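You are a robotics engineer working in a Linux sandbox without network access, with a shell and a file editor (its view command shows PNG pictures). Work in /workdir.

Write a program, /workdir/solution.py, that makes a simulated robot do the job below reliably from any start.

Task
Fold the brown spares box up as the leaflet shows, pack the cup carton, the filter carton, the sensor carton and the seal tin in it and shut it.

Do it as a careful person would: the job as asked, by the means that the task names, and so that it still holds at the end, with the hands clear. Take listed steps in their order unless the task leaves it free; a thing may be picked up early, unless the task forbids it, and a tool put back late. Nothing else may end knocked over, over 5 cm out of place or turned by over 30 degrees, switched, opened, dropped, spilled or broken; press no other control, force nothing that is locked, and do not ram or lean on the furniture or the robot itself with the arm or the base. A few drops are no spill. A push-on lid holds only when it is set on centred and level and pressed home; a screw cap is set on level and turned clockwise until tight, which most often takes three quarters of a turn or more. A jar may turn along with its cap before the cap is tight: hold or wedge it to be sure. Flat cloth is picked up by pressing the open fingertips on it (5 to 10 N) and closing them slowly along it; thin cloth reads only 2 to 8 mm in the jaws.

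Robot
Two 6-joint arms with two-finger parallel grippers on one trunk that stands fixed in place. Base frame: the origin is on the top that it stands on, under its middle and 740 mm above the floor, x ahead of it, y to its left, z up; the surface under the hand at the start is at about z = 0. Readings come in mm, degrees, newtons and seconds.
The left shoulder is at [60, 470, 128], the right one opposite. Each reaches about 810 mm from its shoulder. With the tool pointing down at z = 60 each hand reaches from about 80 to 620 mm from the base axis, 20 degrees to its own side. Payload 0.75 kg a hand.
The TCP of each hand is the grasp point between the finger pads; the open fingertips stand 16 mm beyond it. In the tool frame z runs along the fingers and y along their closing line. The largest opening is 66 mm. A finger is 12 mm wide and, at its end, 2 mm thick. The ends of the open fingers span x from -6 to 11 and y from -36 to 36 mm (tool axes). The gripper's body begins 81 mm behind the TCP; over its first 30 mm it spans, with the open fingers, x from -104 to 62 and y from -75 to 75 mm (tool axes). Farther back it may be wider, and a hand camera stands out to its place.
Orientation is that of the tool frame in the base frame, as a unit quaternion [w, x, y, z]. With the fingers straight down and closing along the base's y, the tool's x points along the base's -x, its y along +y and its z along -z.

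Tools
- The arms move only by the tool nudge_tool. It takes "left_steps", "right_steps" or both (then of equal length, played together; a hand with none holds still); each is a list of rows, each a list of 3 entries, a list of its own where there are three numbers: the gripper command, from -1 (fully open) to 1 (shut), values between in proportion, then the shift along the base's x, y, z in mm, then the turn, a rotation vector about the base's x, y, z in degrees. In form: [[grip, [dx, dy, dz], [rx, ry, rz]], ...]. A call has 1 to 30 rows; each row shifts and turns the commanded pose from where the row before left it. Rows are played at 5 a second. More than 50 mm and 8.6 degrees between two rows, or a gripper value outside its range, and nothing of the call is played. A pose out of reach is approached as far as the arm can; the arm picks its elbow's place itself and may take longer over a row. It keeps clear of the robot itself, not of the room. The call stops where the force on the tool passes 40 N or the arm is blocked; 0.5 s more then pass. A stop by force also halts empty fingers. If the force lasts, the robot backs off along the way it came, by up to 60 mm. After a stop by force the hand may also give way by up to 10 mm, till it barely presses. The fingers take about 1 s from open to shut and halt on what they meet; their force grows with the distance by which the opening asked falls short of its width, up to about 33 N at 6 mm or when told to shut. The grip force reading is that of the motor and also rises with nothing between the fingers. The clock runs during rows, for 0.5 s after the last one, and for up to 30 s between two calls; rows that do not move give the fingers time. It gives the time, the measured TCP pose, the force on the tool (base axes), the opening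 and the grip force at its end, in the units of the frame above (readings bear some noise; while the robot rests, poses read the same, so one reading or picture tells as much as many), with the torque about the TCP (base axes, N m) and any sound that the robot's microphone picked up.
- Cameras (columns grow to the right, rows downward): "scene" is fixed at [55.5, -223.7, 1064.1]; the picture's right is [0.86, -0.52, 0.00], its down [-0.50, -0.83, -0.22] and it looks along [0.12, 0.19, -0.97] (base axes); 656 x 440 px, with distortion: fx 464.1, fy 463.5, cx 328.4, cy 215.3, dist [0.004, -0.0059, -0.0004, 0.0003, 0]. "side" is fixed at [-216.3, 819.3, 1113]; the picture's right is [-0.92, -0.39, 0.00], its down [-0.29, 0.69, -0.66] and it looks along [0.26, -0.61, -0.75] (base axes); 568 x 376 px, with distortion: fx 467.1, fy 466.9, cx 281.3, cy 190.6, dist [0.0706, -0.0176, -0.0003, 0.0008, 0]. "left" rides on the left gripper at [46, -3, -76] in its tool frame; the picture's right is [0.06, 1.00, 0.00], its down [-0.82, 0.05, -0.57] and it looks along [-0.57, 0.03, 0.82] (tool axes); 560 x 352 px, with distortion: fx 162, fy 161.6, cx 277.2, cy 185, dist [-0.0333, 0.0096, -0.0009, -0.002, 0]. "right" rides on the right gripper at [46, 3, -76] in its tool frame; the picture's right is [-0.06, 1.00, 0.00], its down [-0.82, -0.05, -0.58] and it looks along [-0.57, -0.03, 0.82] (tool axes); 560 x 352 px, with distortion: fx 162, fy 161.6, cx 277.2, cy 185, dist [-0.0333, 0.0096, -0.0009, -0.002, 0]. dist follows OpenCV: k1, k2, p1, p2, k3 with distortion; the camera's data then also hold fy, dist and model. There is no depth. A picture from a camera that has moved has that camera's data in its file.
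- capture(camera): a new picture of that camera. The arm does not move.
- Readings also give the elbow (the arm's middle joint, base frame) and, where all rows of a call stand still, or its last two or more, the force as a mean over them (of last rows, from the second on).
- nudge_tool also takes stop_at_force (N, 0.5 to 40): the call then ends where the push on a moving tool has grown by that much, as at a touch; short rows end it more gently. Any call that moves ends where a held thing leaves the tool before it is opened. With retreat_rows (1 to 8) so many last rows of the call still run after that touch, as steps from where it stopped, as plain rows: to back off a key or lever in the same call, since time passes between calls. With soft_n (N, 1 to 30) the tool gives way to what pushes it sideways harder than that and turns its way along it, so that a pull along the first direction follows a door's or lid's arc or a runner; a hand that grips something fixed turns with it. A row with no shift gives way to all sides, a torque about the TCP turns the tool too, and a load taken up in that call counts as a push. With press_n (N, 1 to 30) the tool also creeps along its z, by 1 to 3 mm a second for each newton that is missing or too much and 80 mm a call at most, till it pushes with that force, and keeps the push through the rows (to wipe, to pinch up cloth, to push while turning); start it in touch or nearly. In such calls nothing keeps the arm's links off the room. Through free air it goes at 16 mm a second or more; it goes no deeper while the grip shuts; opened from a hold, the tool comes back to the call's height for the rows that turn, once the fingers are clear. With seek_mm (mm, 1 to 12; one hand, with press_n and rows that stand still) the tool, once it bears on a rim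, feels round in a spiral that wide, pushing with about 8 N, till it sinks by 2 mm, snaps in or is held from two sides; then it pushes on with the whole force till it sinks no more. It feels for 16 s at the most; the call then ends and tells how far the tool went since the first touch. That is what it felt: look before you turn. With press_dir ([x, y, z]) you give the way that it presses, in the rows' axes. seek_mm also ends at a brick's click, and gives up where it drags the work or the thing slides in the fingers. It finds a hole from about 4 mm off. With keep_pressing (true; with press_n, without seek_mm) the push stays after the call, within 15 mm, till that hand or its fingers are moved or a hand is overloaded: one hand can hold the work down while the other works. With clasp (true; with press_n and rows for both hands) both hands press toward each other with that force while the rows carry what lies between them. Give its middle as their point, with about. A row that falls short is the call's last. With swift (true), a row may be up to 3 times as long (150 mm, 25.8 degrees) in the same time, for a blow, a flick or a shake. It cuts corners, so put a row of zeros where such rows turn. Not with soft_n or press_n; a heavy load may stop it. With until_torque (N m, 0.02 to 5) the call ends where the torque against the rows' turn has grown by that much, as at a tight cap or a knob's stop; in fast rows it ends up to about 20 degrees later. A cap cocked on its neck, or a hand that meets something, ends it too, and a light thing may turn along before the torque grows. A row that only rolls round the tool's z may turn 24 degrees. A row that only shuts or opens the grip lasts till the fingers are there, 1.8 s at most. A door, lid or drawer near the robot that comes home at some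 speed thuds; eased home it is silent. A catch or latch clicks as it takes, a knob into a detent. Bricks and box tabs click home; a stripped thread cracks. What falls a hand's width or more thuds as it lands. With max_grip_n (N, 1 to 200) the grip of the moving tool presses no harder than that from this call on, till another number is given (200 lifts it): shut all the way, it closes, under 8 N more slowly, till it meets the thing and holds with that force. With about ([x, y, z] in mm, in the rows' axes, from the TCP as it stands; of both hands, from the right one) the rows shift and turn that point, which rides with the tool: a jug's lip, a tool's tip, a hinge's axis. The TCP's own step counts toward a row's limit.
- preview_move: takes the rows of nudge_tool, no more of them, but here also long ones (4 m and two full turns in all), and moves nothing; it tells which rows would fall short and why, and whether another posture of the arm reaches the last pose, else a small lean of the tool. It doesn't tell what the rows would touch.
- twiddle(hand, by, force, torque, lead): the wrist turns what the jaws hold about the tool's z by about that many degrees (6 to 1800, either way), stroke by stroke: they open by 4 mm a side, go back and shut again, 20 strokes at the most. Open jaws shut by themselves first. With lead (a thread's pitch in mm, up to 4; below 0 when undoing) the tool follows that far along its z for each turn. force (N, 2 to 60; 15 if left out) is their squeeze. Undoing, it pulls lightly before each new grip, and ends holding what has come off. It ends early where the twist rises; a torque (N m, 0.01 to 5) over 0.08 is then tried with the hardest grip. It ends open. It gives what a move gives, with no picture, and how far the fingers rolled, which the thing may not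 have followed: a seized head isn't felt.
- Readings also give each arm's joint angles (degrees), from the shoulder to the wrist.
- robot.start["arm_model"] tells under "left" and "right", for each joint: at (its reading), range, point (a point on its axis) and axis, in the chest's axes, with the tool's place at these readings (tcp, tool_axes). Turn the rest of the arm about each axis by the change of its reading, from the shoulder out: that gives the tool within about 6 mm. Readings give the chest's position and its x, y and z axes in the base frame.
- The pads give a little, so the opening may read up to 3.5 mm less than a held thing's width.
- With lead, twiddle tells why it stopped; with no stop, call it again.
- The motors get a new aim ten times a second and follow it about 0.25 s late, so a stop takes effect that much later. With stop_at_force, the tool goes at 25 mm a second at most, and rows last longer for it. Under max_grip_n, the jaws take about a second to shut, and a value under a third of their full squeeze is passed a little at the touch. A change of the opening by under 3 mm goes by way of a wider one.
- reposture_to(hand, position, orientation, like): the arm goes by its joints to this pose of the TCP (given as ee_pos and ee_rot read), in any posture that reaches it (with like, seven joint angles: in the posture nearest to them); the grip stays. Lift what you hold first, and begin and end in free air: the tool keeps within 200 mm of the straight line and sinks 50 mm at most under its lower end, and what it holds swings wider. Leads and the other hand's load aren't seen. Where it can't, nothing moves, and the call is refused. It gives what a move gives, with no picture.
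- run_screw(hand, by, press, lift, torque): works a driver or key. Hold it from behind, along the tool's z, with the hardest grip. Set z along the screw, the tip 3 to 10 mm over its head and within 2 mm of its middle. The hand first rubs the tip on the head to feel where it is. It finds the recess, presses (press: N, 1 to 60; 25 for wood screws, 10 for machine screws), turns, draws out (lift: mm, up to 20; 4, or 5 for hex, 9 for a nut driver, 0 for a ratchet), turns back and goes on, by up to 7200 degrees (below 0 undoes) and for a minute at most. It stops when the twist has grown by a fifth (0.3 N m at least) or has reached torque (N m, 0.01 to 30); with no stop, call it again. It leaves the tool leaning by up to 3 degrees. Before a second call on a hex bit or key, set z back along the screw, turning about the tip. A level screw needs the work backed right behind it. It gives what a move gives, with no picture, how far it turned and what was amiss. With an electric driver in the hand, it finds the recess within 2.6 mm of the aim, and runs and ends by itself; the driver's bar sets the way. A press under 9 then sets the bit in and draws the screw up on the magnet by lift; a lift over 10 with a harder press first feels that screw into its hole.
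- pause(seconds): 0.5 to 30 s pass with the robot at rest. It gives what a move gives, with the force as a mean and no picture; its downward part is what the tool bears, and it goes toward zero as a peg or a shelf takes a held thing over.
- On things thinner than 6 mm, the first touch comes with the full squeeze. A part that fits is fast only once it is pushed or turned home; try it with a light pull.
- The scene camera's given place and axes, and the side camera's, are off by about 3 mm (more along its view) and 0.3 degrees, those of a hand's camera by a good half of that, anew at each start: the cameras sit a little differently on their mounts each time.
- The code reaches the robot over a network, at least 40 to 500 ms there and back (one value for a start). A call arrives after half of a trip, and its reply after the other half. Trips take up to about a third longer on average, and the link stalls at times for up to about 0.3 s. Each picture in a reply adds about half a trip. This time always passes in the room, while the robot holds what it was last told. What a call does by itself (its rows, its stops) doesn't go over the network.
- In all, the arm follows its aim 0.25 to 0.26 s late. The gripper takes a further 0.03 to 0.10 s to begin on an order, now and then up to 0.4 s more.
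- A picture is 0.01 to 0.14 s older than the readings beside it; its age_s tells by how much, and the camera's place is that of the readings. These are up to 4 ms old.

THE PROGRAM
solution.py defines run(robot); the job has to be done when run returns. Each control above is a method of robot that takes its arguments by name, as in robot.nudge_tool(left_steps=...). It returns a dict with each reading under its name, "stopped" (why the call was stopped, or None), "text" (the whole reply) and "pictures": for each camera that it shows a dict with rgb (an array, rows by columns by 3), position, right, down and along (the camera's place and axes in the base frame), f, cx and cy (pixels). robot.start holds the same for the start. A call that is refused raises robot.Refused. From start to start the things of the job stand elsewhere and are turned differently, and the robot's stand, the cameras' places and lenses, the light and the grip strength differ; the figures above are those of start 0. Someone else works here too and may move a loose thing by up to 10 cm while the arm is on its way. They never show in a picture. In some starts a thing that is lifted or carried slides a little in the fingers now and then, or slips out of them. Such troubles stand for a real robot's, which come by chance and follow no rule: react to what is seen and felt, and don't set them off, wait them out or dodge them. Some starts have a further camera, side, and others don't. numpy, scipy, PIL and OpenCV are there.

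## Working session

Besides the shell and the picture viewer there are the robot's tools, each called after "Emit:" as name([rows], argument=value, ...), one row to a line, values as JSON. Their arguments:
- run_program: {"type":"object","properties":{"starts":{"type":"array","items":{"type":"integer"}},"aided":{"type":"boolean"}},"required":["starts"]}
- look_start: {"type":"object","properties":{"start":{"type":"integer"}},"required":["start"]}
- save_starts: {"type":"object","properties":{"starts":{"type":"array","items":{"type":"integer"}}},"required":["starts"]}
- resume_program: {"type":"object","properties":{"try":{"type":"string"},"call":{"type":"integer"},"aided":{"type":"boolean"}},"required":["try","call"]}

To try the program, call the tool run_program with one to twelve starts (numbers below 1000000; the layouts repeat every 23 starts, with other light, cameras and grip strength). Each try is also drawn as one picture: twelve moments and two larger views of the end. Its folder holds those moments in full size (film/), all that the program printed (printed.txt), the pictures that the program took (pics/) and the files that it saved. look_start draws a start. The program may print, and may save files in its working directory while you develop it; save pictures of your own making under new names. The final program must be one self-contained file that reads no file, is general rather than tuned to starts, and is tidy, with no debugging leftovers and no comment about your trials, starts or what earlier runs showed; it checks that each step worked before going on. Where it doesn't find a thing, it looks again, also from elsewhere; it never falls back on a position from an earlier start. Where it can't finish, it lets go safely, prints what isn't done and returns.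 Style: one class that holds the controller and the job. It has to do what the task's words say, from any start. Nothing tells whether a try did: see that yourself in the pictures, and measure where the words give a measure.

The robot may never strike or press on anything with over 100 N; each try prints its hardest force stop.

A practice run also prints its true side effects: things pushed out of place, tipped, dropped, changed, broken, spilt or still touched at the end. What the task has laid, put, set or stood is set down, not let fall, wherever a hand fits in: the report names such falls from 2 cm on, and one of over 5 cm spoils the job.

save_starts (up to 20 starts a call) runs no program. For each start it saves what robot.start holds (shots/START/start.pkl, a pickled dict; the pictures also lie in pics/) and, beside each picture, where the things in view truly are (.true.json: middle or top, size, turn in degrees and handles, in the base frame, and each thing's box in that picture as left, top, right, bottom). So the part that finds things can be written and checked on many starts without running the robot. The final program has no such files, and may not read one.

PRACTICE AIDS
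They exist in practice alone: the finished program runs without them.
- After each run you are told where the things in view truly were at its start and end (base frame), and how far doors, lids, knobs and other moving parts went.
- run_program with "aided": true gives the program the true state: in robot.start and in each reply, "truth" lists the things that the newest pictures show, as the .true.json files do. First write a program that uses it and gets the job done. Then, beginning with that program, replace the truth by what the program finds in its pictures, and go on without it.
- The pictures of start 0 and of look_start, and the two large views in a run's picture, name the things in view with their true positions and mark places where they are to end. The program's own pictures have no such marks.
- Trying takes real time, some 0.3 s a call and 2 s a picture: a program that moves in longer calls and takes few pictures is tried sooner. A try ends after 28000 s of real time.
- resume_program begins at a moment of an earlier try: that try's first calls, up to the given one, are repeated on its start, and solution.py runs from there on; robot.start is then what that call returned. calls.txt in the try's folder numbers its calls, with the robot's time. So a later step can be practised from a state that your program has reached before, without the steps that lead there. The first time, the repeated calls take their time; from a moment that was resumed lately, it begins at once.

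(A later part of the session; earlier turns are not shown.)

```bash
cd /workdir; cat src/a_head.py src/b_arm.py
```

```text
"""Folds the brown spares box as its leaflet shows, packs the four spares in it and shuts it.

Everything is worked out in a frame in which the lid of the flat blank points to the left arm;
where it points to the right arm, readings, pictures and commands are mirrored.
Box frame: origin under the middle of the floor, x across the box, y toward the lid, z up.
"""
import cv2
import numpy as np
from scipy.ndimage import map_coordinates
from scipy.spatial.transform import Rotation

HANDS = ("left", "right")
SIGN = {"left": -1, "right": 1}
MIRROR = np.diag([1.0, -1.0, 1.0])
FLANGE = np.array([[0.0, 0.0, 1.0], [0.0, 1.0, 0.0], [-1.0, 0.0, 0.0]])
LIMITS = np.radians([[-175, 175], [-104, 70], [2, 178], [-175, 175], [-105, 126], [-175, 175]])
OPENING = 66.0
TIP = np.array([3.4, 0.0, 16.0])
STIFFNESS = np.array([115.0, 360.0, 290.0, 60.0, 140.0, 30.0])
LAG = np.array([[0.2, -0.05, 0.2, 0.2, 0.2, 0.25], [-0.2, -0.75, -0.95, -0.2, -0.4, -0.1]])

# Balls (x, y, z, radius) in the tool frame that enclose a finger, from its inner face, and the rest of the hand.
FINGER = np.array([[3, 2, 11, 5], [2, 4, 0, 9], [0, 9, -20, 14], [0, 15, -42, 21], [0, 16, -64, 23]], float)
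PALM = np.array([[x, y, -92, 22] for x in (-22, 17) for y in (-57, -20, 20, 57)]
                + [[50, 0, -84, 16], [-60, 0, -118, 30], [-95, 0, -124, 32]]
                + [[0, 0, z, 40] for z in (-130, -165, -200)], float)
CARD = 3.0

# name: (parent, first end of the crease, second end, the rest of the outline), all on the flat blank.
# Going from the first end to the second, the panel lies to the left, so a positive turn lifts it.
PANELS = {
    "floor": (None, (-96.5, -71.5), (96.5, -71.5), [(96.5, 71.5), (-96.5, 71.5)]),
    "front": ("floor", (97.0, -71.5), (-97.0, -71.5), [(-97.0, -120.0), (97.0, -120.0)]),
    "rim": ("front", (93.5, -120.0), (-93.5, -120.0), [(-93.2, -126.7), (93.2, -126.7)]),
    "inner": ("rim", (93.2, -126.7), (-93.2, -126.7), [(-90.5, -172.0), (90.5, -172.0)]),
    "back": ("floor", (-96.0, 71.5), (96.0, 71.5), [(96.0, 119.5), (-96.0, 119.5)]),
    "lid": ("back", (-92.0, 119.5), (92.0, 119.5), [(92.0, 252.8), (-92.0, 252.8)]),
    "flap": ("lid", (-87.0, 252.8), (87.0, 252.8), [(75.0, 292.5), (-75.0, 292.5)]),
    "side+": ("floor", (96.5, 68.5), (96.5, -68.5), [(144.7, -68.5), (144.7, 68.5)]),
    "front ear+": ("side+", (142.3, -68.5), (100.0, -68.5), [(100.0, -128.3), (132.5, -128.3), (142.3, -107.0)]),
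    "back ear+": ("side+", (100.0, 68.5), (142.3, 68.5), [(142.3, 103.0), (133.5, 123.5), (100.0, 123.5)]),
    "wing+": ("lid", (92.0, 244.5), (92.0, 125.5),
              [(101.0, 128.5), (112.0, 139.0), (123.0, 153.0), (132.5, 168.0), (132.5, 229.5)]),
}
PANELS.update({
    name[:-1] + "-": (parent.replace("+", "-"), (-b[0], b[1]), (-a[0], a[1]), [(-x, y) for x, y in rest[::-1]])
    for name, (parent, a, b, rest) in PANELS.items() if name.endswith("+")})
CREASES = [name for name in PANELS if name != "floor"]

# Layout of the estimated state. An arm: joint offsets, shift and turn of its foot, sag of three
# joints, shift and turn of its camera. A fixed camera: shift and turn. The box: x, y, yaw. (mm, degrees)
SPREAD = {
    "left": [1.0, 1.0, 1.0, 3.0, 2.0, 2.0, 3.0, 3.0, 1.5, 0.4, 0.4, 0.2, 0.3, 0.4, 0.2, 1.5, 1.5, 1.5, 0.2, 0.2, 0.2],
    "scene": [3.0, 3.0, 5.0, 0.35, 0.35, 0.35],
    "box": [100.0, 100.0, 30.0],
}
SPREAD.update(right=SPREAD["left"], side=SPREAD["scene"], **{name: [0.3] for name in CREASES})
SLOT = {}
for _name, _spread in SPREAD.items():
    _first = sum(len(v) for v in SLOT.values())
    SLOT[_name] = np.arange(_first, _first + len(_spread))


def turn(vector):
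    """Rotation matrix of a rotation vector in degrees."""
    return cv2.Rodrigues(np.radians(np.asarray(vector, float)))[0]


def turn_of(matrix):
    """Rotation vector in degrees of a rotation matrix."""
    return Rotation.from_matrix(matrix).as_rotvec(degrees=True)


def about(axis, angle):
    """Rotation matrix about the x, y or z axis (0, 1, 2) by an angle in radians."""
    c, s = np.cos(angle), np.sin(angle)
    if axis == 0:
        return np.array([[1, 0, 0], [0, c, -s], [0, s, c]])
    if axis == 1:
        return np.array([[c, 0, s], [0, 1, 0], [-s, 0, c]])
    return np.array([[c, -s, 0], [s, c, 0], [0, 0, 1]])


def unit(vector):
    vector = np.asarray(vector, float)
    return vector / (np.linalg.norm(vector, axis=-1, keepdims=True) + 1e-12)


def aim(along, closing):
    """Tool orientation with the fingers along one direction and their closing line nearest another."""
    z = unit(along)
    y = unit(closing - np.dot(closing, z) * z)
    return np.array([np.cross(y, z), y, z]).T


class Trouble(Exception):
    """A step that cannot be carried out."""


class BoxJob:
    """The controller of both arms, the estimate of where everything is, and the job itself."""

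    def __init__(self, robot):
        self.robot = robot
        self.mirrored = False
        spread = np.concatenate([SPREAD[name] for name in SLOT])
        self.state = np.zeros(len(spread))
        self.cover = np.diag(spread ** 2)
        self.joints, self.width, self.force = {}, {}, {}
        self.order, self.goal = {}, {}
        self.grip = {hand: OPENING for hand in HANDS}
        self.way = {hand: np.zeros(6) for hand in HANDS}
        self.lead = {hand: np.zeros(6) for hand in HANDS}
        self.lag = {hand: LAG.copy() for hand in HANDS}
        self.pushing = {hand: np.zeros(3) for hand in HANDS}
        self.heard = []
        self.edges = self.edge_points()
        self.read(robot.start)

    # ------------------------------------------------------------------ kinematics

    @staticmethod
    def chain(hand, q):
        """Nominal pose of the TCP, with a point on each joint's axis and the axes."""
        s = SIGN[hand]
        shoulder = np.array([60.0, -470.0 * s, 128.0])
        r1 = about(2, s * q[0])
        r2 = r1 @ about(1, q[1])
        r3 = r2 @ about(1, q[2] - np.pi / 2)
        r4 = r3 @ about(0, s * q[3])
        r5 = r4 @ about(1, q[4])
        elbow = shoulder + r2 @ [60.0, 0.0, 300.0]
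        wrist = elbow + 300.0 * r3[:, 0]
        points = np.array([shoulder, shoulder, elbow, wrist, wrist, wrist])
        axes = np.array([s * r1[:, 2], r1[:, 1], r1[:, 1], s * r3[:, 0], r4[:, 1], s * r5[:, 0]])
        return wrist + 200.0 * r5[:, 0], r5 @ about(0, s * q[5]) @ FLANGE, points, axes

    @staticmethod
    def inverse(hand, position, rotation, near):
        """Nominal joint angles for a pose of the TCP, with the wrist as near as may be to the given angles."""
        s = SIGN[hand]
        wrist = position - 200.0 * rotation[:, 2] - [60.0, -470.0 * s, 128.0]
        upper, crank = np.hypot(60.0, 300.0), np.arctan2(60.0, 300.0)
        bend = np.arccos(np.clip((wrist @ wrist - upper ** 2 - 300.0 ** 2) / (600.0 * upper), -1.0, 1.0))
        waist = np.arctan2(wrist[1], wrist[0])
        lift = (np.arctan2(np.hypot(wrist[0], wrist[1]), wrist[2]) - crank
                - np.arctan2(300.0 * np.sin(bend), upper + 300.0 * np.cos(bend)))
        m = (about(2, waist) @ about(1, lift + bend + crank - np.pi / 2)).T @ rotation @ FLANGE.T
        options = [np.array([s * waist, lift, bend + crank, s * np.arctan2(k * m[1, 0], -k * m[2, 0]),
                             k * np.arccos(np.clip(m[0, 0], -1.0, 1.0)), s * np.arctan2(k * m[0, 1], k * m[0, 2])])
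                   for k in (1, -1)]
        return min(options, key=lambda q: np.abs(q - near)[3:].sum())

    def moments(self, hand, q):
        """Lever of the arm's weight about each joint, as a share of what it is at full stretch."""
        position, rotation, points, axes = self.chain(hand, q)
        palm = position - 110.0 * rotation[:, 2]
        lever = np.cross(np.array([palm, (points[2] + points[3]) / 2, points[2]])[:, None] - points, [0, 0, -1.0])
        lever = (lever * axes).sum(2)
        return np.array([lever[:, 1].sum() / 1450.0, lever[:2, 2].sum() / 540.0, lever[0, 4] / 90.0])

    def offsets(self, hand, q, state):
        mine = state[SLOT[hand]]
        offset = mine[:6].copy()
        offset[[1, 2, 4]] += mine[12:15] * self.moments(hand, q)
        foot = np.array([60.0, -470.0 * SIGN[hand], 0.0])
        rotation = turn(mine[9:12])
        return np.radians(offset), foot + mine[6:9] - rotation @ foot, rotation

    def tool(self, hand, q=None, state=None):
        """True pose of the TCP at these joint readings."""
        q = self.joints[hand] if q is None else q
        offset, shift, tilt = self.offsets(hand, q, self.state if state is None else state)
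        position, rotation = self.chain(hand, q + offset)[:2]
        return shift + tilt @ position, tilt @ rotation

    def solve(self, hand, position, rotation, near):
        """Joint readings at which the TCP truly has this pose."""
        q = near
        for _ in range(2):
            offset, shift, tilt = self.offsets(hand, q, self.state)
            q = self.inverse(hand, tilt.T @ (position - shift), tilt.T @ rotation, q + offset) - offset
        return q

    @staticmethod
    def within_reach(q):
        return bool(np.all(q > LIMITS[:, 0] + 0.07) and np.all(q < LIMITS[:, 1] - 0.07) and q[2] > np.radians(24))

    # ------------------------------------------------------------------ talking to the robot

    def real(self, hand):
        """The robot's own name for a hand or a camera."""
        return HANDS[1 - HANDS.index(hand)] if self.mirrored and hand in HANDS else hand

    def read(self, reply):
        flip = MIRROR if self.mirrored else np.eye(3)
        for hand in HANDS:
            name = self.real(hand)
            rotation = Rotation.from_quat(np.roll(reply[name + "_ee_rot"], -1)).as_matrix()
            q = np.radians(np.delete(reply[name + "_joint angles"], 2))
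            position, axes_now, points, axes = self.chain(hand, q)
            slopes = np.vstack([np.cross(axes, position - points).T / 0.1, np.degrees(axes.T) / 0.14, np.degrees(np.eye(6)) / 0.11])
            misses = np.concatenate([(flip @ reply[name + "_ee_pos"] - position) / 0.1,
                                     turn_of(flip @ rotation @ flip @ axes_now.T) / 0.14, np.zeros(6)])
            self.joints[hand] = q + np.linalg.lstsq(slopes, misses, rcond=None)[0]
            self.width[hand] = reply[name + "_grip_width"]
            self.force[hand] = flip @ reply[name + "_contact_force"]
        self.heard += [line for line in reply["text"].split("\n") if "click" in line]

    def reposture(self, hand, q):
        """Goes to these joint readings by the joints; afterwards the commanded pose is known exactly."""
        flip = MIRROR if self.mirrored else np.eye(3)
        position, rotation = self.chain(hand, q)[:2]
        quaternion = np.roll(Rotation.from_matrix(flip @ rotation @ flip).as_quat(), 1)
        self.read(self.robot.reposture_to(hand=self.real(hand), position=(flip @ position).tolist(),
                                          orientation=quaternion.tolist(),
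                                          like=np.insert(np.degrees(q), 2, 0.0).tolist()))
        self.order[hand] = q.copy()
        self.goal[hand] = self.joints[hand].copy()
        self.way[hand] = np.zeros(6)

    def friction(self, hand, q, way):
        """By how much each joint's command has to lead it to keep it moving this way."""
        lag = self.lag[hand].copy()
        lag[:, 1] -= np.array([0.3, 2.45]) * self.moments(hand, q)[0]
        return np.radians(lag[0] * (1 + way) / 2 + lag[1] * (1 - way) / 2)

    def yielding(self, hand, q, push):
        """By how much each joint's command has to lead it for the fingertips to push with this force."""
        position, rotation, points, axes = self.chain(hand, q)
        torque = np.cross(axes, position + rotation @ TIP - points) @ push / 1000.0
        return torque / STIFFNESS

    def play(self, tracks, free=False, **options):
        """Plays rows of (joint readings wanted, opening, push); moves through free air teach the joints' friction."""
        flip = MIRROR if self.mirrored else np.eye(3)
        before_all = dict(self.joints)
        count = max(len(track) for track in tracks.values())
        orders = {}
        for hand, track in tracks.items():
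            orders[hand] = []
            for q, opening, push in track + track[-1:] * (count - len(track)):
                lead = self.yielding(hand, q, push)
                change = np.degrees(q + lead - self.goal[hand] - self.lead[hand])
                self.way[hand] = np.clip(self.way[hand] + change / 0.06, -1.0, 1.0)
                self.goal[hand], self.lead[hand] = q, lead
                orders[hand].append((q + lead + self.friction(hand, q, self.way[hand]), opening))
        for first in range(0, count, 30):
            steps = {}
            for hand in tracks:
                rows = []
                before = self.chain(hand, self.order[hand])
                for order, opening in orders[hand][first:first + 30]:
                    after = self.chain(hand, order)
                    rows.append([float(np.clip(1.0 - 2.0 * opening / OPENING, -1.0, 1.0)),
                                 (flip @ (after[0] - before[0])).tolist(),
                                 turn_of(flip @ after[1] @ before[1].T @ flip).tolist()])
                    before, self.order[hand], self.grip[hand] = after, order, opening
                steps[self.real(hand) + "_steps"] = rows
            reply = self.robot.nudge_tool(**steps, **options)
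            self.read(reply)
            if reply["stopped"] or "out of reach" in reply["text"]:
                self.log("STOP", reply["text"])
                raise Trouble("a move was cut short")
        for hand in tracks if free else ():
            short = np.degrees(self.goal[hand] - self.joints[hand])
            moved = np.degrees(np.abs(self.joints[hand] - before_all[hand])) > 0.1
            for row, way in enumerate((1, -1)):
                self.lag[hand][row] += 0.6 * np.clip(short, -0.6, 0.6) * (self.way[hand] == way) * (moved | (short * way > 0))

    # ------------------------------------------------------------------ moves

    def box_pose(self, state=None):
        x, y, yaw = (self.state if state is None else state)[SLOT["box"]]
        return np.array([x, y, 0.0]), about(2, np.radians(yaw))

    def place(self, point, rotation, finger=0, opening=0.0):
        """Pose of the TCP that brings a fingertip (+1, -1; 0 for the middle) to a point of the box frame."""
        origin, yaw = self.box_pose()
        return origin + yaw @ (point - rotation @ (TIP + [0.0, finger * opening / 2, 0.0])), yaw @ rotation

    def fingertip(self, hand, finger=0):
        """Where a fingertip is, in the box frame."""
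        origin, yaw = self.box_pose()
        position, rotation = self.tool(hand)
        return yaw.T @ (position + rotation @ (TIP + [0.0, finger * self.width[hand] / 2, 0.0]) - origin)

    def track(self, hand, stops, step=12.0):
        """Rows through stops of (pose, opening, push in the base frame), in straight lines of the fingertips."""
        q, opening, push = self.goal[hand], self.grip[hand], self.pushing[hand]
        position, rotation = self.tool(hand, q)
        rows = []
        for (new_position, new_rotation), new_opening, new_push in stops:
            tip, new_tip = position + rotation @ TIP, new_position + new_rotation @ TIP
            swing = turn_of(new_rotation @ rotation.T)
            count = int(max(np.linalg.norm(new_tip - tip) / step, np.linalg.norm(swing) / min(6.5, step / 2),
                            abs(new_opening - opening) / 14.0, np.linalg.norm(new_push - push) / 2.5)) + 1
            for share in np.arange(1, count + 1) / count:
                now = turn(swing * share) @ rotation
                q = self.solve(hand, tip + (new_tip - tip) * share - now @ TIP, now, q)
                if not self.within_reach(q):
                    raise Trouble(f"the {self.real(hand)} hand cannot reach {np.degrees(q).round()}")
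                rows.append((q, opening + (new_opening - opening) * share, push + (new_push - push) * share))
            position, rotation, opening, push = new_position, new_rotation, new_opening, new_push
        self.pushing[hand] = push
        return rows

    def swing(self, hand, q, opening=None):
        """Rows that take the joints straight to these readings."""
        start, opening = self.goal[hand], self.grip[hand] if opening is None else opening
        poses = [self.chain(hand, start + (q - start) * share) for share in np.linspace(0.0, 1.0, 13)]
        count = int(12 * max(max(np.linalg.norm(b[0] - a[0]) / 34.0, np.linalg.norm(turn_of(b[1] @ a[1].T)) / 7.0)
                             for a, b in zip(poses, poses[1:]))) + 1
        self.pushing[hand] = np.zeros(3)
        return [(start + (q - start) * share, opening, np.zeros(3)) for share in np.arange(1, count + 1) / count]

    def settle(self, hand, tolerance=0.7, tries=3):
        """Corrects what friction has left of the last move through free air."""
        wanted = self.goal[hand]
        for _ in range(tries):
            (position, rotation), (aim_position, aim_rotation) = self.tool(hand), self.tool(hand, wanted)
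            if np.linalg.norm(position + rotation @ TIP - aim_position - aim_rotation @ TIP) < tolerance:
                break
            self.goal[hand] = self.joints[hand]
            self.play({hand: [(wanted, self.grip[hand], np.zeros(3))]}, free=True)

    # ------------------------------------------------------------------ room to move

    def balls(self, hand, q, opening):
        """Middles and radii of balls that enclose a hand and its arm."""
        position, rotation = self.tool(hand, q)
        shoulder, elbow, wrist = self.chain(hand, q)[2][1:4]
        fingers = [(FINGER + [0, opening / 2, 0, 0]) * [1, side, 1, 1] for side in (1, -1)]
        own = np.vstack(fingers + [PALM])
        links = np.vstack([np.linspace(wrist, elbow, 7)[1:], np.linspace(elbow, shoulder, 6)[1:-1]])
        return np.vstack([position + own[:, :3] @ rotation.T, links]), np.concatenate([own[:, 3], np.full(len(links), 36.0)])

    def between_arms(self, left, right):
        """Least distance between the arms, each given as (joint readings, opening)."""
        (a, ra), (b, rb) = self.balls("left", *left), self.balls("right", *right)
        return (np.linalg.norm(a[:, None] - b, axis=2) - ra[:, None] - rb).min()
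```

```bash
cd /workdir; cat src/c_see.py dev.py exp1.py hdr.py mock.py res.sh
```

```text
    # ------------------------------------------------------------------ pictures

    def view_of(self, name, picture):
        """A picture with its camera's data, in the working frame."""
        rgb, cx, dist = picture["rgb"], picture["cx"], np.array(picture.get("dist", np.zeros(5)), float)
        position = np.array(picture["position"], float)
        rotation = Rotation.from_matrix(np.array([picture["right"], picture["down"], picture["along"]]).T).as_matrix()
        if self.mirrored:
            rgb, cx, dist = rgb[:, ::-1], rgb.shape[1] - 1 - cx, dist * [1, 1, 1, -1, 1]
            position, rotation = MIRROR @ position, MIRROR @ rotation @ np.diag([-1.0, 1.0, 1.0])
        smooth = cv2.GaussianBlur(np.ascontiguousarray(rgb, np.float32), (0, 0), 0.6)
        light = smooth.mean(2)
        view = {"name": name, "rgb": smooth, "light": light, "dist": dist, "position": position, "rotation": rotation,
                "focus": np.array([picture["f"], picture.get("fy", picture["f"])]), "middle": np.array([cx, picture["cy"]]),
                "brown": (smooth[..., 0] - 0.7 * smooth[..., 1] - 0.3 * smooth[..., 2]) / (light + 20.0),
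                "jolt": np.zeros(6), "joints": dict(self.joints), "width": dict(self.width)}
        if name in HANDS:
            tcp, axes = self.chain(name, self.joints[name])[:2]
            view.update(position=axes.T @ (position - tcp), rotation=axes.T @ rotation)
        return view

    def capture(self, name):
        return self.view_of(name, self.robot.capture(camera=self.real(name))["pictures"][self.real(name)])

    def camera(self, view, state=None):
        """True place and axes of the camera that took a picture."""
        state = self.state if state is None else state
        name = view["name"]
        error = state[SLOT[name]][-6:]
        position, rotation = view["position"] + error[:3], turn(error[3:]) @ view["rotation"]
        if name in HANDS:
            tcp, axes = self.tool(name, view["joints"][name], state)
            position, rotation = tcp + axes @ position, axes @ rotation
        return position + view["jolt"][:3], turn(view["jolt"][3:]) @ rotation

    @staticmethod
    def project(view, camera, points):
        """Pixels of points; NaN for points far outside the field of view."""
        local = (points - camera[0]) @ camera[1]
        depth = np.where(local[..., 2] > 5.0, local[..., 2], np.nan)
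        x, y = local[..., 0] / depth, local[..., 1] / depth
        k, r2 = view["dist"], x * x + y * y
        scale = 1.0 + k[0] * np.minimum(r2, 5.0) + k[1] * np.minimum(r2, 5.0) ** 2
        return np.stack([x * scale + 2 * k[2] * x * y + k[3] * (r2 + 2 * x * x),
                         y * scale + k[2] * (r2 + 2 * y * y) + 2 * k[3] * x * y], -1) * view["focus"] + view["middle"]

    @staticmethod
    def sample(image, pixels, outside=np.nan):
        pixels = np.nan_to_num(pixels, nan=-9.0)
        return map_coordinates(image, [pixels[..., 1], pixels[..., 0]], order=1, cval=outside)

    # ------------------------------------------------------------------ the model of the box

    @staticmethod
    def outline(name):
        _, a, b, rest = PANELS[name]
        return np.array([a, b] + rest)

    def edge_points(self):
        """Points along every panel's outline: panel, place on the blank, outward direction."""
        panel, points, normals = [], [], []
        for index, name in enumerate(PANELS):
            corners = self.outline(name)
            for a, b in zip(corners, np.roll(corners, -1, 0)):
                length = np.linalg.norm(b - a)
                if length > 12.0:
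                    along = (b - a) / length
                    for distance in np.linspace(3.0, length - 3.0, int(length / 4.5)):
                        panel.append(index)
                        points.append([*(a + along * distance), CARD / 2])
                        normals.append([along[1], -along[0], 0.0])
        return np.array(panel), np.array(points), np.array(normals)

    def frames(self, state=None, local=False):
        """For each panel the shift and rotation that take its points on the blank to where they are."""
        state = self.state if state is None else state
        frames = {"floor": (np.zeros(3), np.eye(3)) if local else self.box_pose(state)}
        for name in CREASES:
            parent, a, b, _ = PANELS[name]
            pivot = np.array([*a, CARD / 2])
            fold = turn(unit([b[0] - a[0], b[1] - a[1], 0.0]) * state[SLOT[name][0]])
            shift, rotation = frames[parent]
            frames[name] = (shift + rotation @ (pivot - fold @ pivot), rotation @ fold)
        return frames

    def hits(self, frames, eye, targets):
        """Per panel and sight line, how far along the line from the eye to the target it is met (inf if not)."""
        reach = np.full((len(PANELS), len(targets)), np.inf)
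        for index, name in enumerate(PANELS):
            shift, rotation = frames[name]
            start, lines = (eye - shift) @ rotation, (targets - eye) @ rotation
            corners = self.outline(name)
            sides = np.roll(corners, -1, 0) - corners
            normals = np.stack([sides[:, 1], -sides[:, 0]], 1)
            slopes = np.concatenate([lines[:, :2] @ normals.T, lines[:, 2:], -lines[:, 2:]], 1)
            gaps = np.concatenate([((corners - start[:2]) * normals).sum(1), [CARD - start[2], start[2]]])
            cuts = gaps / np.where(np.abs(slopes) < 1e-9, 1e-9, slopes)
            enter = np.where(slopes <= -1e-9, cuts, 0.0).max(1)
            leave = np.where(slopes > -1e-9, cuts, np.inf).min(1)
            reach[index] = np.where(enter < leave, enter, np.inf)
        return reach

    def seen_edges(self, view, state):
        """The model's edge points that a camera sees, with their pixels, outward directions and what lies behind."""
        camera, frames = self.camera(view, state), self.frames(state)
        panel, points, normals = self.edges
        shifts = np.array([frames[name][0] for name in PANELS])[panel]
        rotations = np.array([frames[name][1] for name in PANELS])[panel]
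        points = shifts + np.einsum("nij,nj->ni", rotations, points)
        normals, faces = np.einsum("nij,nj->ni", rotations, normals), rotations[:, :, 2]
        along = np.cross(faces, normals)
        across = unit(np.cross(along, points - camera[0]))
        across *= np.sign((across * normals).sum(1))[:, None]
        points = points + faces * (CARD / 2 * np.sign((across * faces).sum(1)))[:, None]
        pixels = self.project(view, camera, points)
        height, width = view["light"].shape
        keep = np.all((pixels > 2) & (pixels < [width - 3, height - 3]), 1)
        panel, points, along, across, pixels = panel[keep], points[keep], along[keep], across[keep], pixels[keep]
        grain = np.linalg.norm(points - camera[0], axis=1)[:, None] / view["focus"][0]
        behind = self.hits(frames, camera[0], points + across * np.maximum(2.0 * grain, 1.5)).min(0)
        tangent = unit(self.project(view, camera, points + along) - pixels)
        outward = np.stack([tangent[:, 1], -tangent[:, 0]], 1)
        outward *= np.sign(((self.project(view, camera, points + across) - pixels) * outward).sum(1))[:, None]
        return {"panel": panel, "points": points, "pixels": pixels, "outward": outward, "behind": behind,
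                "camera": camera, "frames": frames}

    def edge_offsets(self, view, edges, radius):
        """How far out along its normal the card truly ends at each edge point, and whether that was seen."""
        steps = np.arange(-radius - 1.5, radius + 1.6, 0.5)
        lines = edges["pixels"][:, None] + steps[None, :, None] * edges["outward"][:, None]
        brown, light = self.sample(view["brown"], lines), self.sample(view["light"], lines, 0.0)
        drop = np.nan_to_num(brown[:, :-6] - brown[:, 6:])
        drop[np.minimum(light[:, :-6], light[:, 6:]) < 62.0] = 0.0
        best = drop.argmax(1)
        found = (drop.max(1) > 0.08) & (best > 0) & (best < drop.shape[1] - 1) & np.isinf(edges["behind"])
        best, rows = np.clip(best, 1, drop.shape[1] - 2), np.arange(len(best))
        a, b, c = drop[rows, best - 1], drop[rows, best], drop[rows, best + 1]
        return steps[3:-3][best] + 0.25 * (a - c) / np.minimum(a - 2 * b + c, -1e-6), found

    def edge_slopes(self, view, edges, state):
        """Change of each edge point's pixel along its normal with the state, and with a jolt of the camera."""
        camera, points, frames = edges["camera"], edges["points"], edges["frames"]
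        slope = np.stack([((self.project(view, camera, points + 0.1 * axis) - edges["pixels"]) * edges["outward"]).sum(1)
                          for axis in np.eye(3)], 1) / 0.1
        by_camera = -np.concatenate([slope, np.radians(np.cross(points - camera[0], slope))], 1)
        by_state = np.zeros((len(points), len(state)))
        for index in SLOT[view["name"]]:
            moved = self.camera(view, state + 0.01 * (np.arange(len(state)) == index))
            by_state[:, index] = by_camera @ np.concatenate([moved[0] - camera[0], turn_of(moved[1] @ camera[1].T)]) / 0.01
        by_state[:, SLOT["box"][:2]] = slope[:, :2]
        by_state[:, SLOT["box"][2]] = np.radians(np.cross(points - frames["floor"][0], slope))[:, 2]
        for index, name in enumerate(PANELS):
            mine = edges["panel"] == index
            while name != "floor":
                parent, a, b, _ = PANELS[name]
                shift, rotation = frames[name]
                lever = np.cross(points[mine] - shift - rotation @ [*a, CARD / 2], slope[mine])
                by_state[mine, SLOT[name][0]] = np.radians(lever @ rotation @ unit([b[0] - a[0], b[1] - a[1], 0.0]))
                name = parent
        return by_state, by_camera

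    def fit(self, views, radii=(8, 5, 3, 2)):
        """Fits the state to the card's edges in these pictures. Gives the share of its edges that matched."""
        size = len(self.state)
        total = size + 6 * len(views)
        prior = np.zeros((total, total))
        prior[:size, :size] = np.linalg.inv(self.cover)
        jolts = [[0.7] * 3 + [0.15] * 3 if view["name"] in HANDS else [0.5] * 3 + [0.02] * 3 for view in views]
        prior[size:, size:] = np.diag(1.0 / np.ravel(jolts) ** 2)
        change = np.zeros(total)
        for radius in radii:
            slopes, offsets, expected = [], [], 0
            state = self.state + change[:size]
            for index, view in enumerate(views):
                view["jolt"] = change[size + 6 * index:size + 6 * index + 6]
                edges = self.seen_edges(view, state)
                offset, found = self.edge_offsets(view, edges, radius)
                by_state, by_camera = self.edge_slopes(view, edges, state)
                slope = np.zeros((len(offset), total))
                slope[:, :size], slope[:, size + 6 * index:size + 6 * index + 6] = by_state, by_camera
                slopes.append(slope[found])
                offsets.append(offset[found])
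                view["matched"] = (edges, offset, found)
            slope, offset = np.nan_to_num(np.concatenate(slopes)), np.concatenate(offsets)
            step, noise = np.zeros(total), max(1.0, radius / 2.5)
            for scale in (3.0, 2.0, 1.5, 1.0, 1.0, 1.0):
                weight = 1.0 / (1.0 + ((offset - slope @ step) / (scale * noise)) ** 2) ** 2 / (1.3 * noise) ** 2
                information = prior + slope.T @ (slope * weight[:, None])
                step = np.linalg.solve(information, slope.T @ (weight * offset) - prior @ change)
            change += step
        self.state = self.state + change[:size]
        self.cover = np.linalg.inv(information)[:size, :size]
        return int((np.abs(offset - slope @ step) < 1.0).sum())

    def loosen(self, **spreads):
        """Allows for things having moved."""
        for name, spread in spreads.items():
            slot = SLOT[name]
            self.cover[slot, slot] += np.square(spread)
import pickle, numpy as np, time, sys, glob, os, cv2
from PIL import Image
np.set_printoptions(precision=1,suppress=True,linewidth=200)
def source(parts=None):
    return ''.join(open(f).read() for f in sorted(glob.glob('/workdir/src/*.py')))
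G={}
exec(compile(source(),'/workdir/tmp/all.py','exec'),G); globals().update({k:v for k,v in G.items() if not k.startswith('__')})
TN={'front':'front wall','rim':'wall top','inner':'inner wall','back':'back wall','lid':'lid','flap':'lid flap'}
for s,n in (('+','right'),('-','left')): TN.update({'side'+s:n+' side','front ear'+s:n+' front ear','back ear'+s:n+' back ear','wing'+s:n+' lid wing'})
class Rec:
    def __init__(s,robot):
        s.robot=robot; s.start=robot.start; s.Refused=robot.Refused; s.f=open('log.pkl','wb'); s.n=0; s.last=robot.start; s.job=None
        pickle.dump(('start',{},robot.start,None),s.f)
    def __getattr__(s,n):
        def f(**k):
            r=getattr(s.robot,n)(**k); s.n+=1; s.last=r
            if 'time_s' in r: s.time=r['time_s']; s.moved=r
            pickle.dump((n,k,r,s.job.snap() if s.job else None),s.f); s.f.flush(); return r
        return f
def readlog(d):
    out=[]
    with open(d+'/log.pkl','rb') as f:
        while True:
            try: out.append(pickle.load(f))
            except EOFError: return out
def truth_of(r,mirrored=False):
    T={t['name']:t for t in r.get('truth',[])}; out={}
    for k,n in TN.items():
        if mirrored: k=k.translate(str.maketrans('+-','-+'))
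        if 'brown spares box '+n in T: out[k]=T['brown spares box '+n]['now']
    if 'brown spares box' in T:
        b=T['brown spares box']; out['box']=[b['centre'][0],b['centre'][1],b['yaw'],b['tilt'],b['centre'][2]]
        if mirrored: out['box'][1]*=-1; out['box'][2]=(360-b['yaw'])%360-180
    return out
class Dev(BoxJob):
    def __init__(s,robot,record=True):
        s.out=open('out.txt','a') if record else sys.stdout
        super().__init__(Rec(robot) if record else robot)
        if record: s.robot.job=s
    def log(s,*a): print(f'[{getattr(s.robot,"n",0)}]',*a,file=s.out,flush=True)
    def snap(s): return {k:v for k,v in s.__dict__.items() if k not in ('robot','out','edges') and not callable(v)}
    def save(s,tag):
        pickle.dump((s.robot.n,s.snap()),open(f'ck_{tag}.pkl','wb')); pickle.dump(s.robot.moved,open(f'ck_{tag}.last','wb')); s.log('CHECKPOINT',tag,'call',s.robot.n,'t',s.robot.time)
    def load(s,run,tag):
        n,d=pickle.load(open(f'/workdir/runs/{run}/ck_{tag}.pkl','rb')); s.__dict__.update(d); s.robot.n=n
    def truth(s): return truth_of(s.robot.last,s.mirrored)
    def tell(s,*a):
        t=s.truth(); s.log(*a,'| T',{k:v for k,v in t.items() if k=='box' or abs(v)>.9})
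    def adopt(s):
        for k,v in s.truth().items():
            if k!='box': s.state[SLOT[k]]=v
    def play(s,tracks,**k):
        n=max(len(t) for t in tracks.values()); worst=1e9
        for i in range(n):
            c=[(tracks[h][min(i,len(tracks[h])-1)][:2] if h in tracks else (s.goal.get(h,s.joints[h]),s.grip[h])) for h in HANDS]
            worst=min(worst,s.between_arms(*c))
        if worst<5: s.log('CLOSE arms',round(worst))
        o,Y=s.box_pose()
        for h,t in tracks.items():
            bad={}
            for q,op,_ in t[::-2]:
                P,n=hull_points(op); P=P[P[:,2]<-24]; p,R=s.tool(h,q); W=p+P@R.T
                g=panel_gaps(s,(W-o)@Y); g['table']=W[:,2]; g['pole']=np.hypot(W[:,0],W[:,1])-25
                for name,d in g.items():
                    if d.min()<3 and d.min()<bad.get(name,(9,))[0]: bad[name]=(round(d.min()),P[d.argmin()].round().astype(int).tolist())
            if bad: s.log('CLOSE',h,bad)
        return super().play(tracks,**k)
    def go(s,h,stops,step=12,free=False,**k):
        Y=s.box_pose()[1]
        s.play({h:s.track(h,[(s.place(A(p,float),R,f,o),o,Y@A(push,float)) for p,R,f,o,push in stops],step)},free=free,**k)
    def sync(s):
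        b=s.truth().get('box')
        if b and not hasattr(s.robot.robot,'mock'): s.state[SLOT['box']]=[b[0]+4.6,b[1]+.7,b[2]]; s.adopt()
    def st(s,h,f=0,tag=''):
        t=s.truth(); b=t.pop('box',None)
        s.log(tag,h[0],'tip',s.fingertip(h,f),'F',s.force[h].round(),'w',s.width[h],'box',b and [int(x) for x in b[:4]],{k:int(v) for k,v in t.items() if abs(v)>.9})
    def draw(s,view,state=None):
        im=view['rgb'].clip(0,255).astype(np.uint8).copy()
        if 'matched' in view and state is None:
            e,o,f=view['matched']
            for p,oo,ff,b in zip(e['pixels'],o,f,e['behind']):
                if ff or np.isinf(b): im[int(round(p[1])),int(round(p[0]))]=(0,0,255) if ff and abs(oo)<1 else (255,0,0)
        else:
            e=s.seen_edges(view,s.state if state is None else state)
            for p,b in zip(e['pixels'],e['behind']):
                if b>.99: im[int(round(p[1])),int(round(p[0]))]=(0,0,255)
        return im
def grid(ims,cols,path,scale=1):
    h=max(i.shape[0] for i in ims); w=max(i.shape[1] for i in ims)
    o=np.zeros(((len(ims)+cols-1)//cols*h,cols*w,3),np.uint8)
    for k,i in enumerate(ims): o[k//cols*h:k//cols*h+i.shape[0],k%cols*w:k%cols*w+i.shape[1]]=i
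    if scale!=1: o=cv2.resize(o,None,fx=scale,fy=scale,interpolation=cv2.INTER_CUBIC if scale>1 else cv2.INTER_AREA)
    Image.fromarray(o).save(path)
class Fake:
    def __init__(s,start): s.start=start; s.last=start; s.n=0
def shot(n): return pickle.load(open(f'/workdir/shots/{n}/start.pkl','rb'))
def lastrun(k=1): return sorted(glob.glob('/workdir/runs/*'))[-k]
Z=np.zeros(3); A=np.array
def lean(u,v,closing): return aim(A([-np.tan(np.radians(u)),-np.tan(np.radians(v)),-1]),A(closing,float))
def resume(robot,run,call=None):
    """Dev with the controller state as it was after a given call of an earlier run."""
    j=Dev(robot)
    if isinstance(call,str): j.load(run,call)
    return j
def hull_points(opening):
    secs=[(16,-2.6,9.4,0,2),(8,-6,11.5,0,4.5),(0,-9,14,.5,7.5),(-20,-17,17,2,16),(-40,-28,27,4,26),(-75,-28,27,5,27)]
    P=[]
    for z in np.arange(16,-76,-4.):
        c=[np.interp(-z,[-s[0] for s in secs],[s[k] for s in secs]) for k in range(1,5)]
        for x in np.linspace(c[0],c[1],5):
            for y in (c[2],(c[2]+c[3])/2,c[3]): P+=[(x,opening/2+y,z),(x,-opening/2-y,z)]
    n=len(P)
    for lo,hi in (((-40,-75,-105),(35,75,-75)),((40,-12,-95),(62,12,-73)),((-120,-25,-148),(-40,25,-100)),((-38,-38,-230),(38,38,-105))):
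        P+=[(x,y,z) for x in np.linspace(lo[0],hi[0],6) for y in np.linspace(lo[1],hi[1],11) for z in np.linspace(lo[2],hi[2],4)]
    return np.array(P),n
def panel_gaps(j,pts,state=None):
    out={}
    for name,(sh,R) in j.frames(state,local=True).items():
        l=(pts-sh)@R; c=j.outline(name); s=np.roll(c,-1,0)-c; n=unit(np.stack([s[:,1],-s[:,0]],1))
        d=np.maximum(((l[:,None,:2]-c)*n).sum(2).max(1),0); e=np.maximum(np.abs(l[:,2]-1.5)-1.5,0); out[name]=np.hypot(d,e)
    return out
from dev import *
def tipat(th,s,v,L=48.2,d=10,ln=8):
    t=np.radians(th); l=np.radians(ln); r=L if th<90-ln else L-d
    p=A([96.5+r*np.cos(t)+1.5*np.sin(t),v,1.5+r*np.sin(t)-1.5*np.cos(t)])
    if th<90-ln: p-=min(d,p[2]-2)*A([np.sin(l),0,np.cos(l)])
    return p*[s,1,1]
def start_side(j,s,grip=12):
    go,st=j.go,j.st; j.sync(); R=lean(0,0,[1,0,0]); v=95
    go('left',[([125*s,v+10,70],R,0,50,Z),([123.8*s,v,30],R,0,50,Z),([123.8*s,v,12],R,0,50,Z)],12,True); j.settle('left',.5); st('left',-s,'above')
    go('left',[([123.8*s,v,-2],R,0,50,Z)],3); st('left',-s,'down')
    go('left',[([121.2*s,v,-2],R,0,44,Z),([121.2*s,v,-2],R,0,30,Z)]+[([121.2*s,v,-2],R,0,30,Z)]*3,2,max_grip_n=grip); st('left',-s,'shut')
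    for th in (4,10,20,30,40,50,55):
        T=turn([0,-th*s,0]); c=A([96.5*s,0,1.5])
        go('left',[(c+T@(A([121.2*s,v,-.5])-c),T@R,0,30,Z)],5); st('left',-s,f'th{th}')
    j.robot.pause(seconds=4); st('left',-s)
    go('left',[(c+T@(A([124*s,v,2])-c),T@R,0,52,Z),(c+T@(A([124*s,v,8])-c),T@R,0,52,Z),(A([120*s,v+20,60]),R,0,60,Z)],max_grip_n=200); st('left',-s,'off')
def over(j,s,v):
    go,st=j.go,j.st
    j.sync(); R=lean(8*s,10,[1,0,0]); th0=max(j.truth()['side'+'+-'[s<0]],20)
    go('left',[(tipat(th0,s,v)+[6*s,0,45],R,s,66,Z),(tipat(th0,s,v)+[6*s,0,0],R,s,66,Z)],15,True); st('left',s,'pre')
    for th in (45,75,90,105,120,135,150,158):
        j.state[SLOT['side'+'+-'[s<0]]]=th
        go('left',[(tipat(th,s,v),R,s,np.interp(th,[30,90],[66,24]),Z)],5); st('left',s,f'th{th} {tipat(th,s,v)}')
    j.robot.pause(seconds=8); st('left',s,'held'); j.capture('side')
    go('left',[(tipat(th,s,v),R,s,24,Z) for th in (130,110,90,70)]+[(tipat(70,s,v)+[0,0,40],R,s,24,Z)],10); st('left',s,'off')
    j.state[SLOT['side'+'+-'[s<0]]]=88
import os; os.environ['OMP_NUM_THREADS']='1'; os.environ['OPENBLAS_NUM_THREADS']='1'
import sys; sys.path.insert(0,'/workdir')
from dev import *
from kin import orient
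"""kinematic dry run: python3 mock.py START | RUN CALL"""
import os; os.environ['OMP_NUM_THREADS']='1'; os.environ['OPENBLAS_NUM_THREADS']='1'
import sys,copy,runpy; sys.path.insert(0,'/workdir')
from dev import *
class Mock:
    class Refused(Exception): pass
    mock=True
    def __init__(s,start,pics):
        s.start=start; s.r=copy.copy(start); s.pics=pics; s.t=0; s.n=0; s.r['text']=''; s.r['stopped']=None
        s.p={h:np.array(start[h+'_ee_pos']) for h in HANDS}; s.R={h:Rotation.from_quat(np.roll(start[h+'_ee_rot'],-1)).as_matrix() for h in HANDS}
        s.q={h:np.radians(np.delete(start[h+'_joint angles'],2)) for h in HANDS}
    def out(s):
        for h in HANDS:
            s.q[h]=BoxJob.inverse(h,s.p[h],s.R[h],s.q[h])
            s.r[h+'_ee_pos']=s.p[h].tolist(); s.r[h+'_ee_rot']=np.roll(Rotation.from_matrix(s.R[h]).as_quat(),1).tolist(); s.r[h+'_joint angles']=np.insert(np.degrees(s.q[h]),2,0).tolist()
        s.n+=1; s.r['time_s']=round(s.t,1); s.r['pictures']={}; return copy.copy(s.r)
    def nudge_tool(s,**k):
        for h in HANDS:
            rows=k.get(h+'_steps',[])
            assert len(rows)<=30
            for g,d,r in rows:
                assert np.linalg.norm(d)<=50 and np.linalg.norm(r)<=8.6 and abs(g)<=1,(g,d,r)
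                s.p[h]=s.p[h]+d; s.R[h]=turn(r)@s.R[h]; s.q[h]=BoxJob.inverse(h,s.p[h],s.R[h],s.q[h]); s.r[h+'_grip_width']=33*(1-g)
        s.t+=.7+.2*max(len(k.get(h+'_steps',[])) for h in HANDS); return s.out()
    def reposture_to(s,hand,position,orientation,like):
        s.p[hand]=np.array(position); s.R[hand]=Rotation.from_quat(np.roll(orientation,-1)).as_matrix(); s.q[hand]=np.radians(np.delete(like,2)); s.t+=3; return s.out()
    def pause(s,seconds): s.t+=seconds; return s.out()
    def capture(s,camera):
        p=dict(s.pics[camera]); p['rgb']=p['rgb']*0
        if camera in HANDS:
            y=3*SIGN[camera]; R=s.R[camera]; p['position']=s.p[camera]+R@[46,y,-76]
            p['right']=R@[-.02*y,1,0]; p['down']=R@[-.82,-y/60,-.57]; p['along']=R@[-.57,-.01*y,.82]
        s.t+=.4; return {'pictures':{camera:p},'text':'','stopped':None,'truth':s.r.get('truth',[])}
if __name__=='__main__':
    if len(sys.argv)>2:
        st=pickle.load(open(f'/workdir/runs/{sys.argv[1]}/ck_{sys.argv[2]}.last','rb')); pics=shot(int(sys.argv[1].split('start')[1].split('_')[0])%23)['pictures']
    else: st=shot(int(sys.argv[1])); pics=st['pictures']
    os.makedirs('/workdir/tmp/mock',exist_ok=True); os.chdir('/workdir/tmp/mock'); open('out.txt','w')
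    m=Mock(st,pics); runpy.run_path('/workdir/solution.py')['run'](m); print('mock ok, calls',m.n,'time',round(m.t))
cd /workdir; d=$(ls -d runs/* | tail -1); echo $d; cut -c1-${1:-220} $d/out.txt
```

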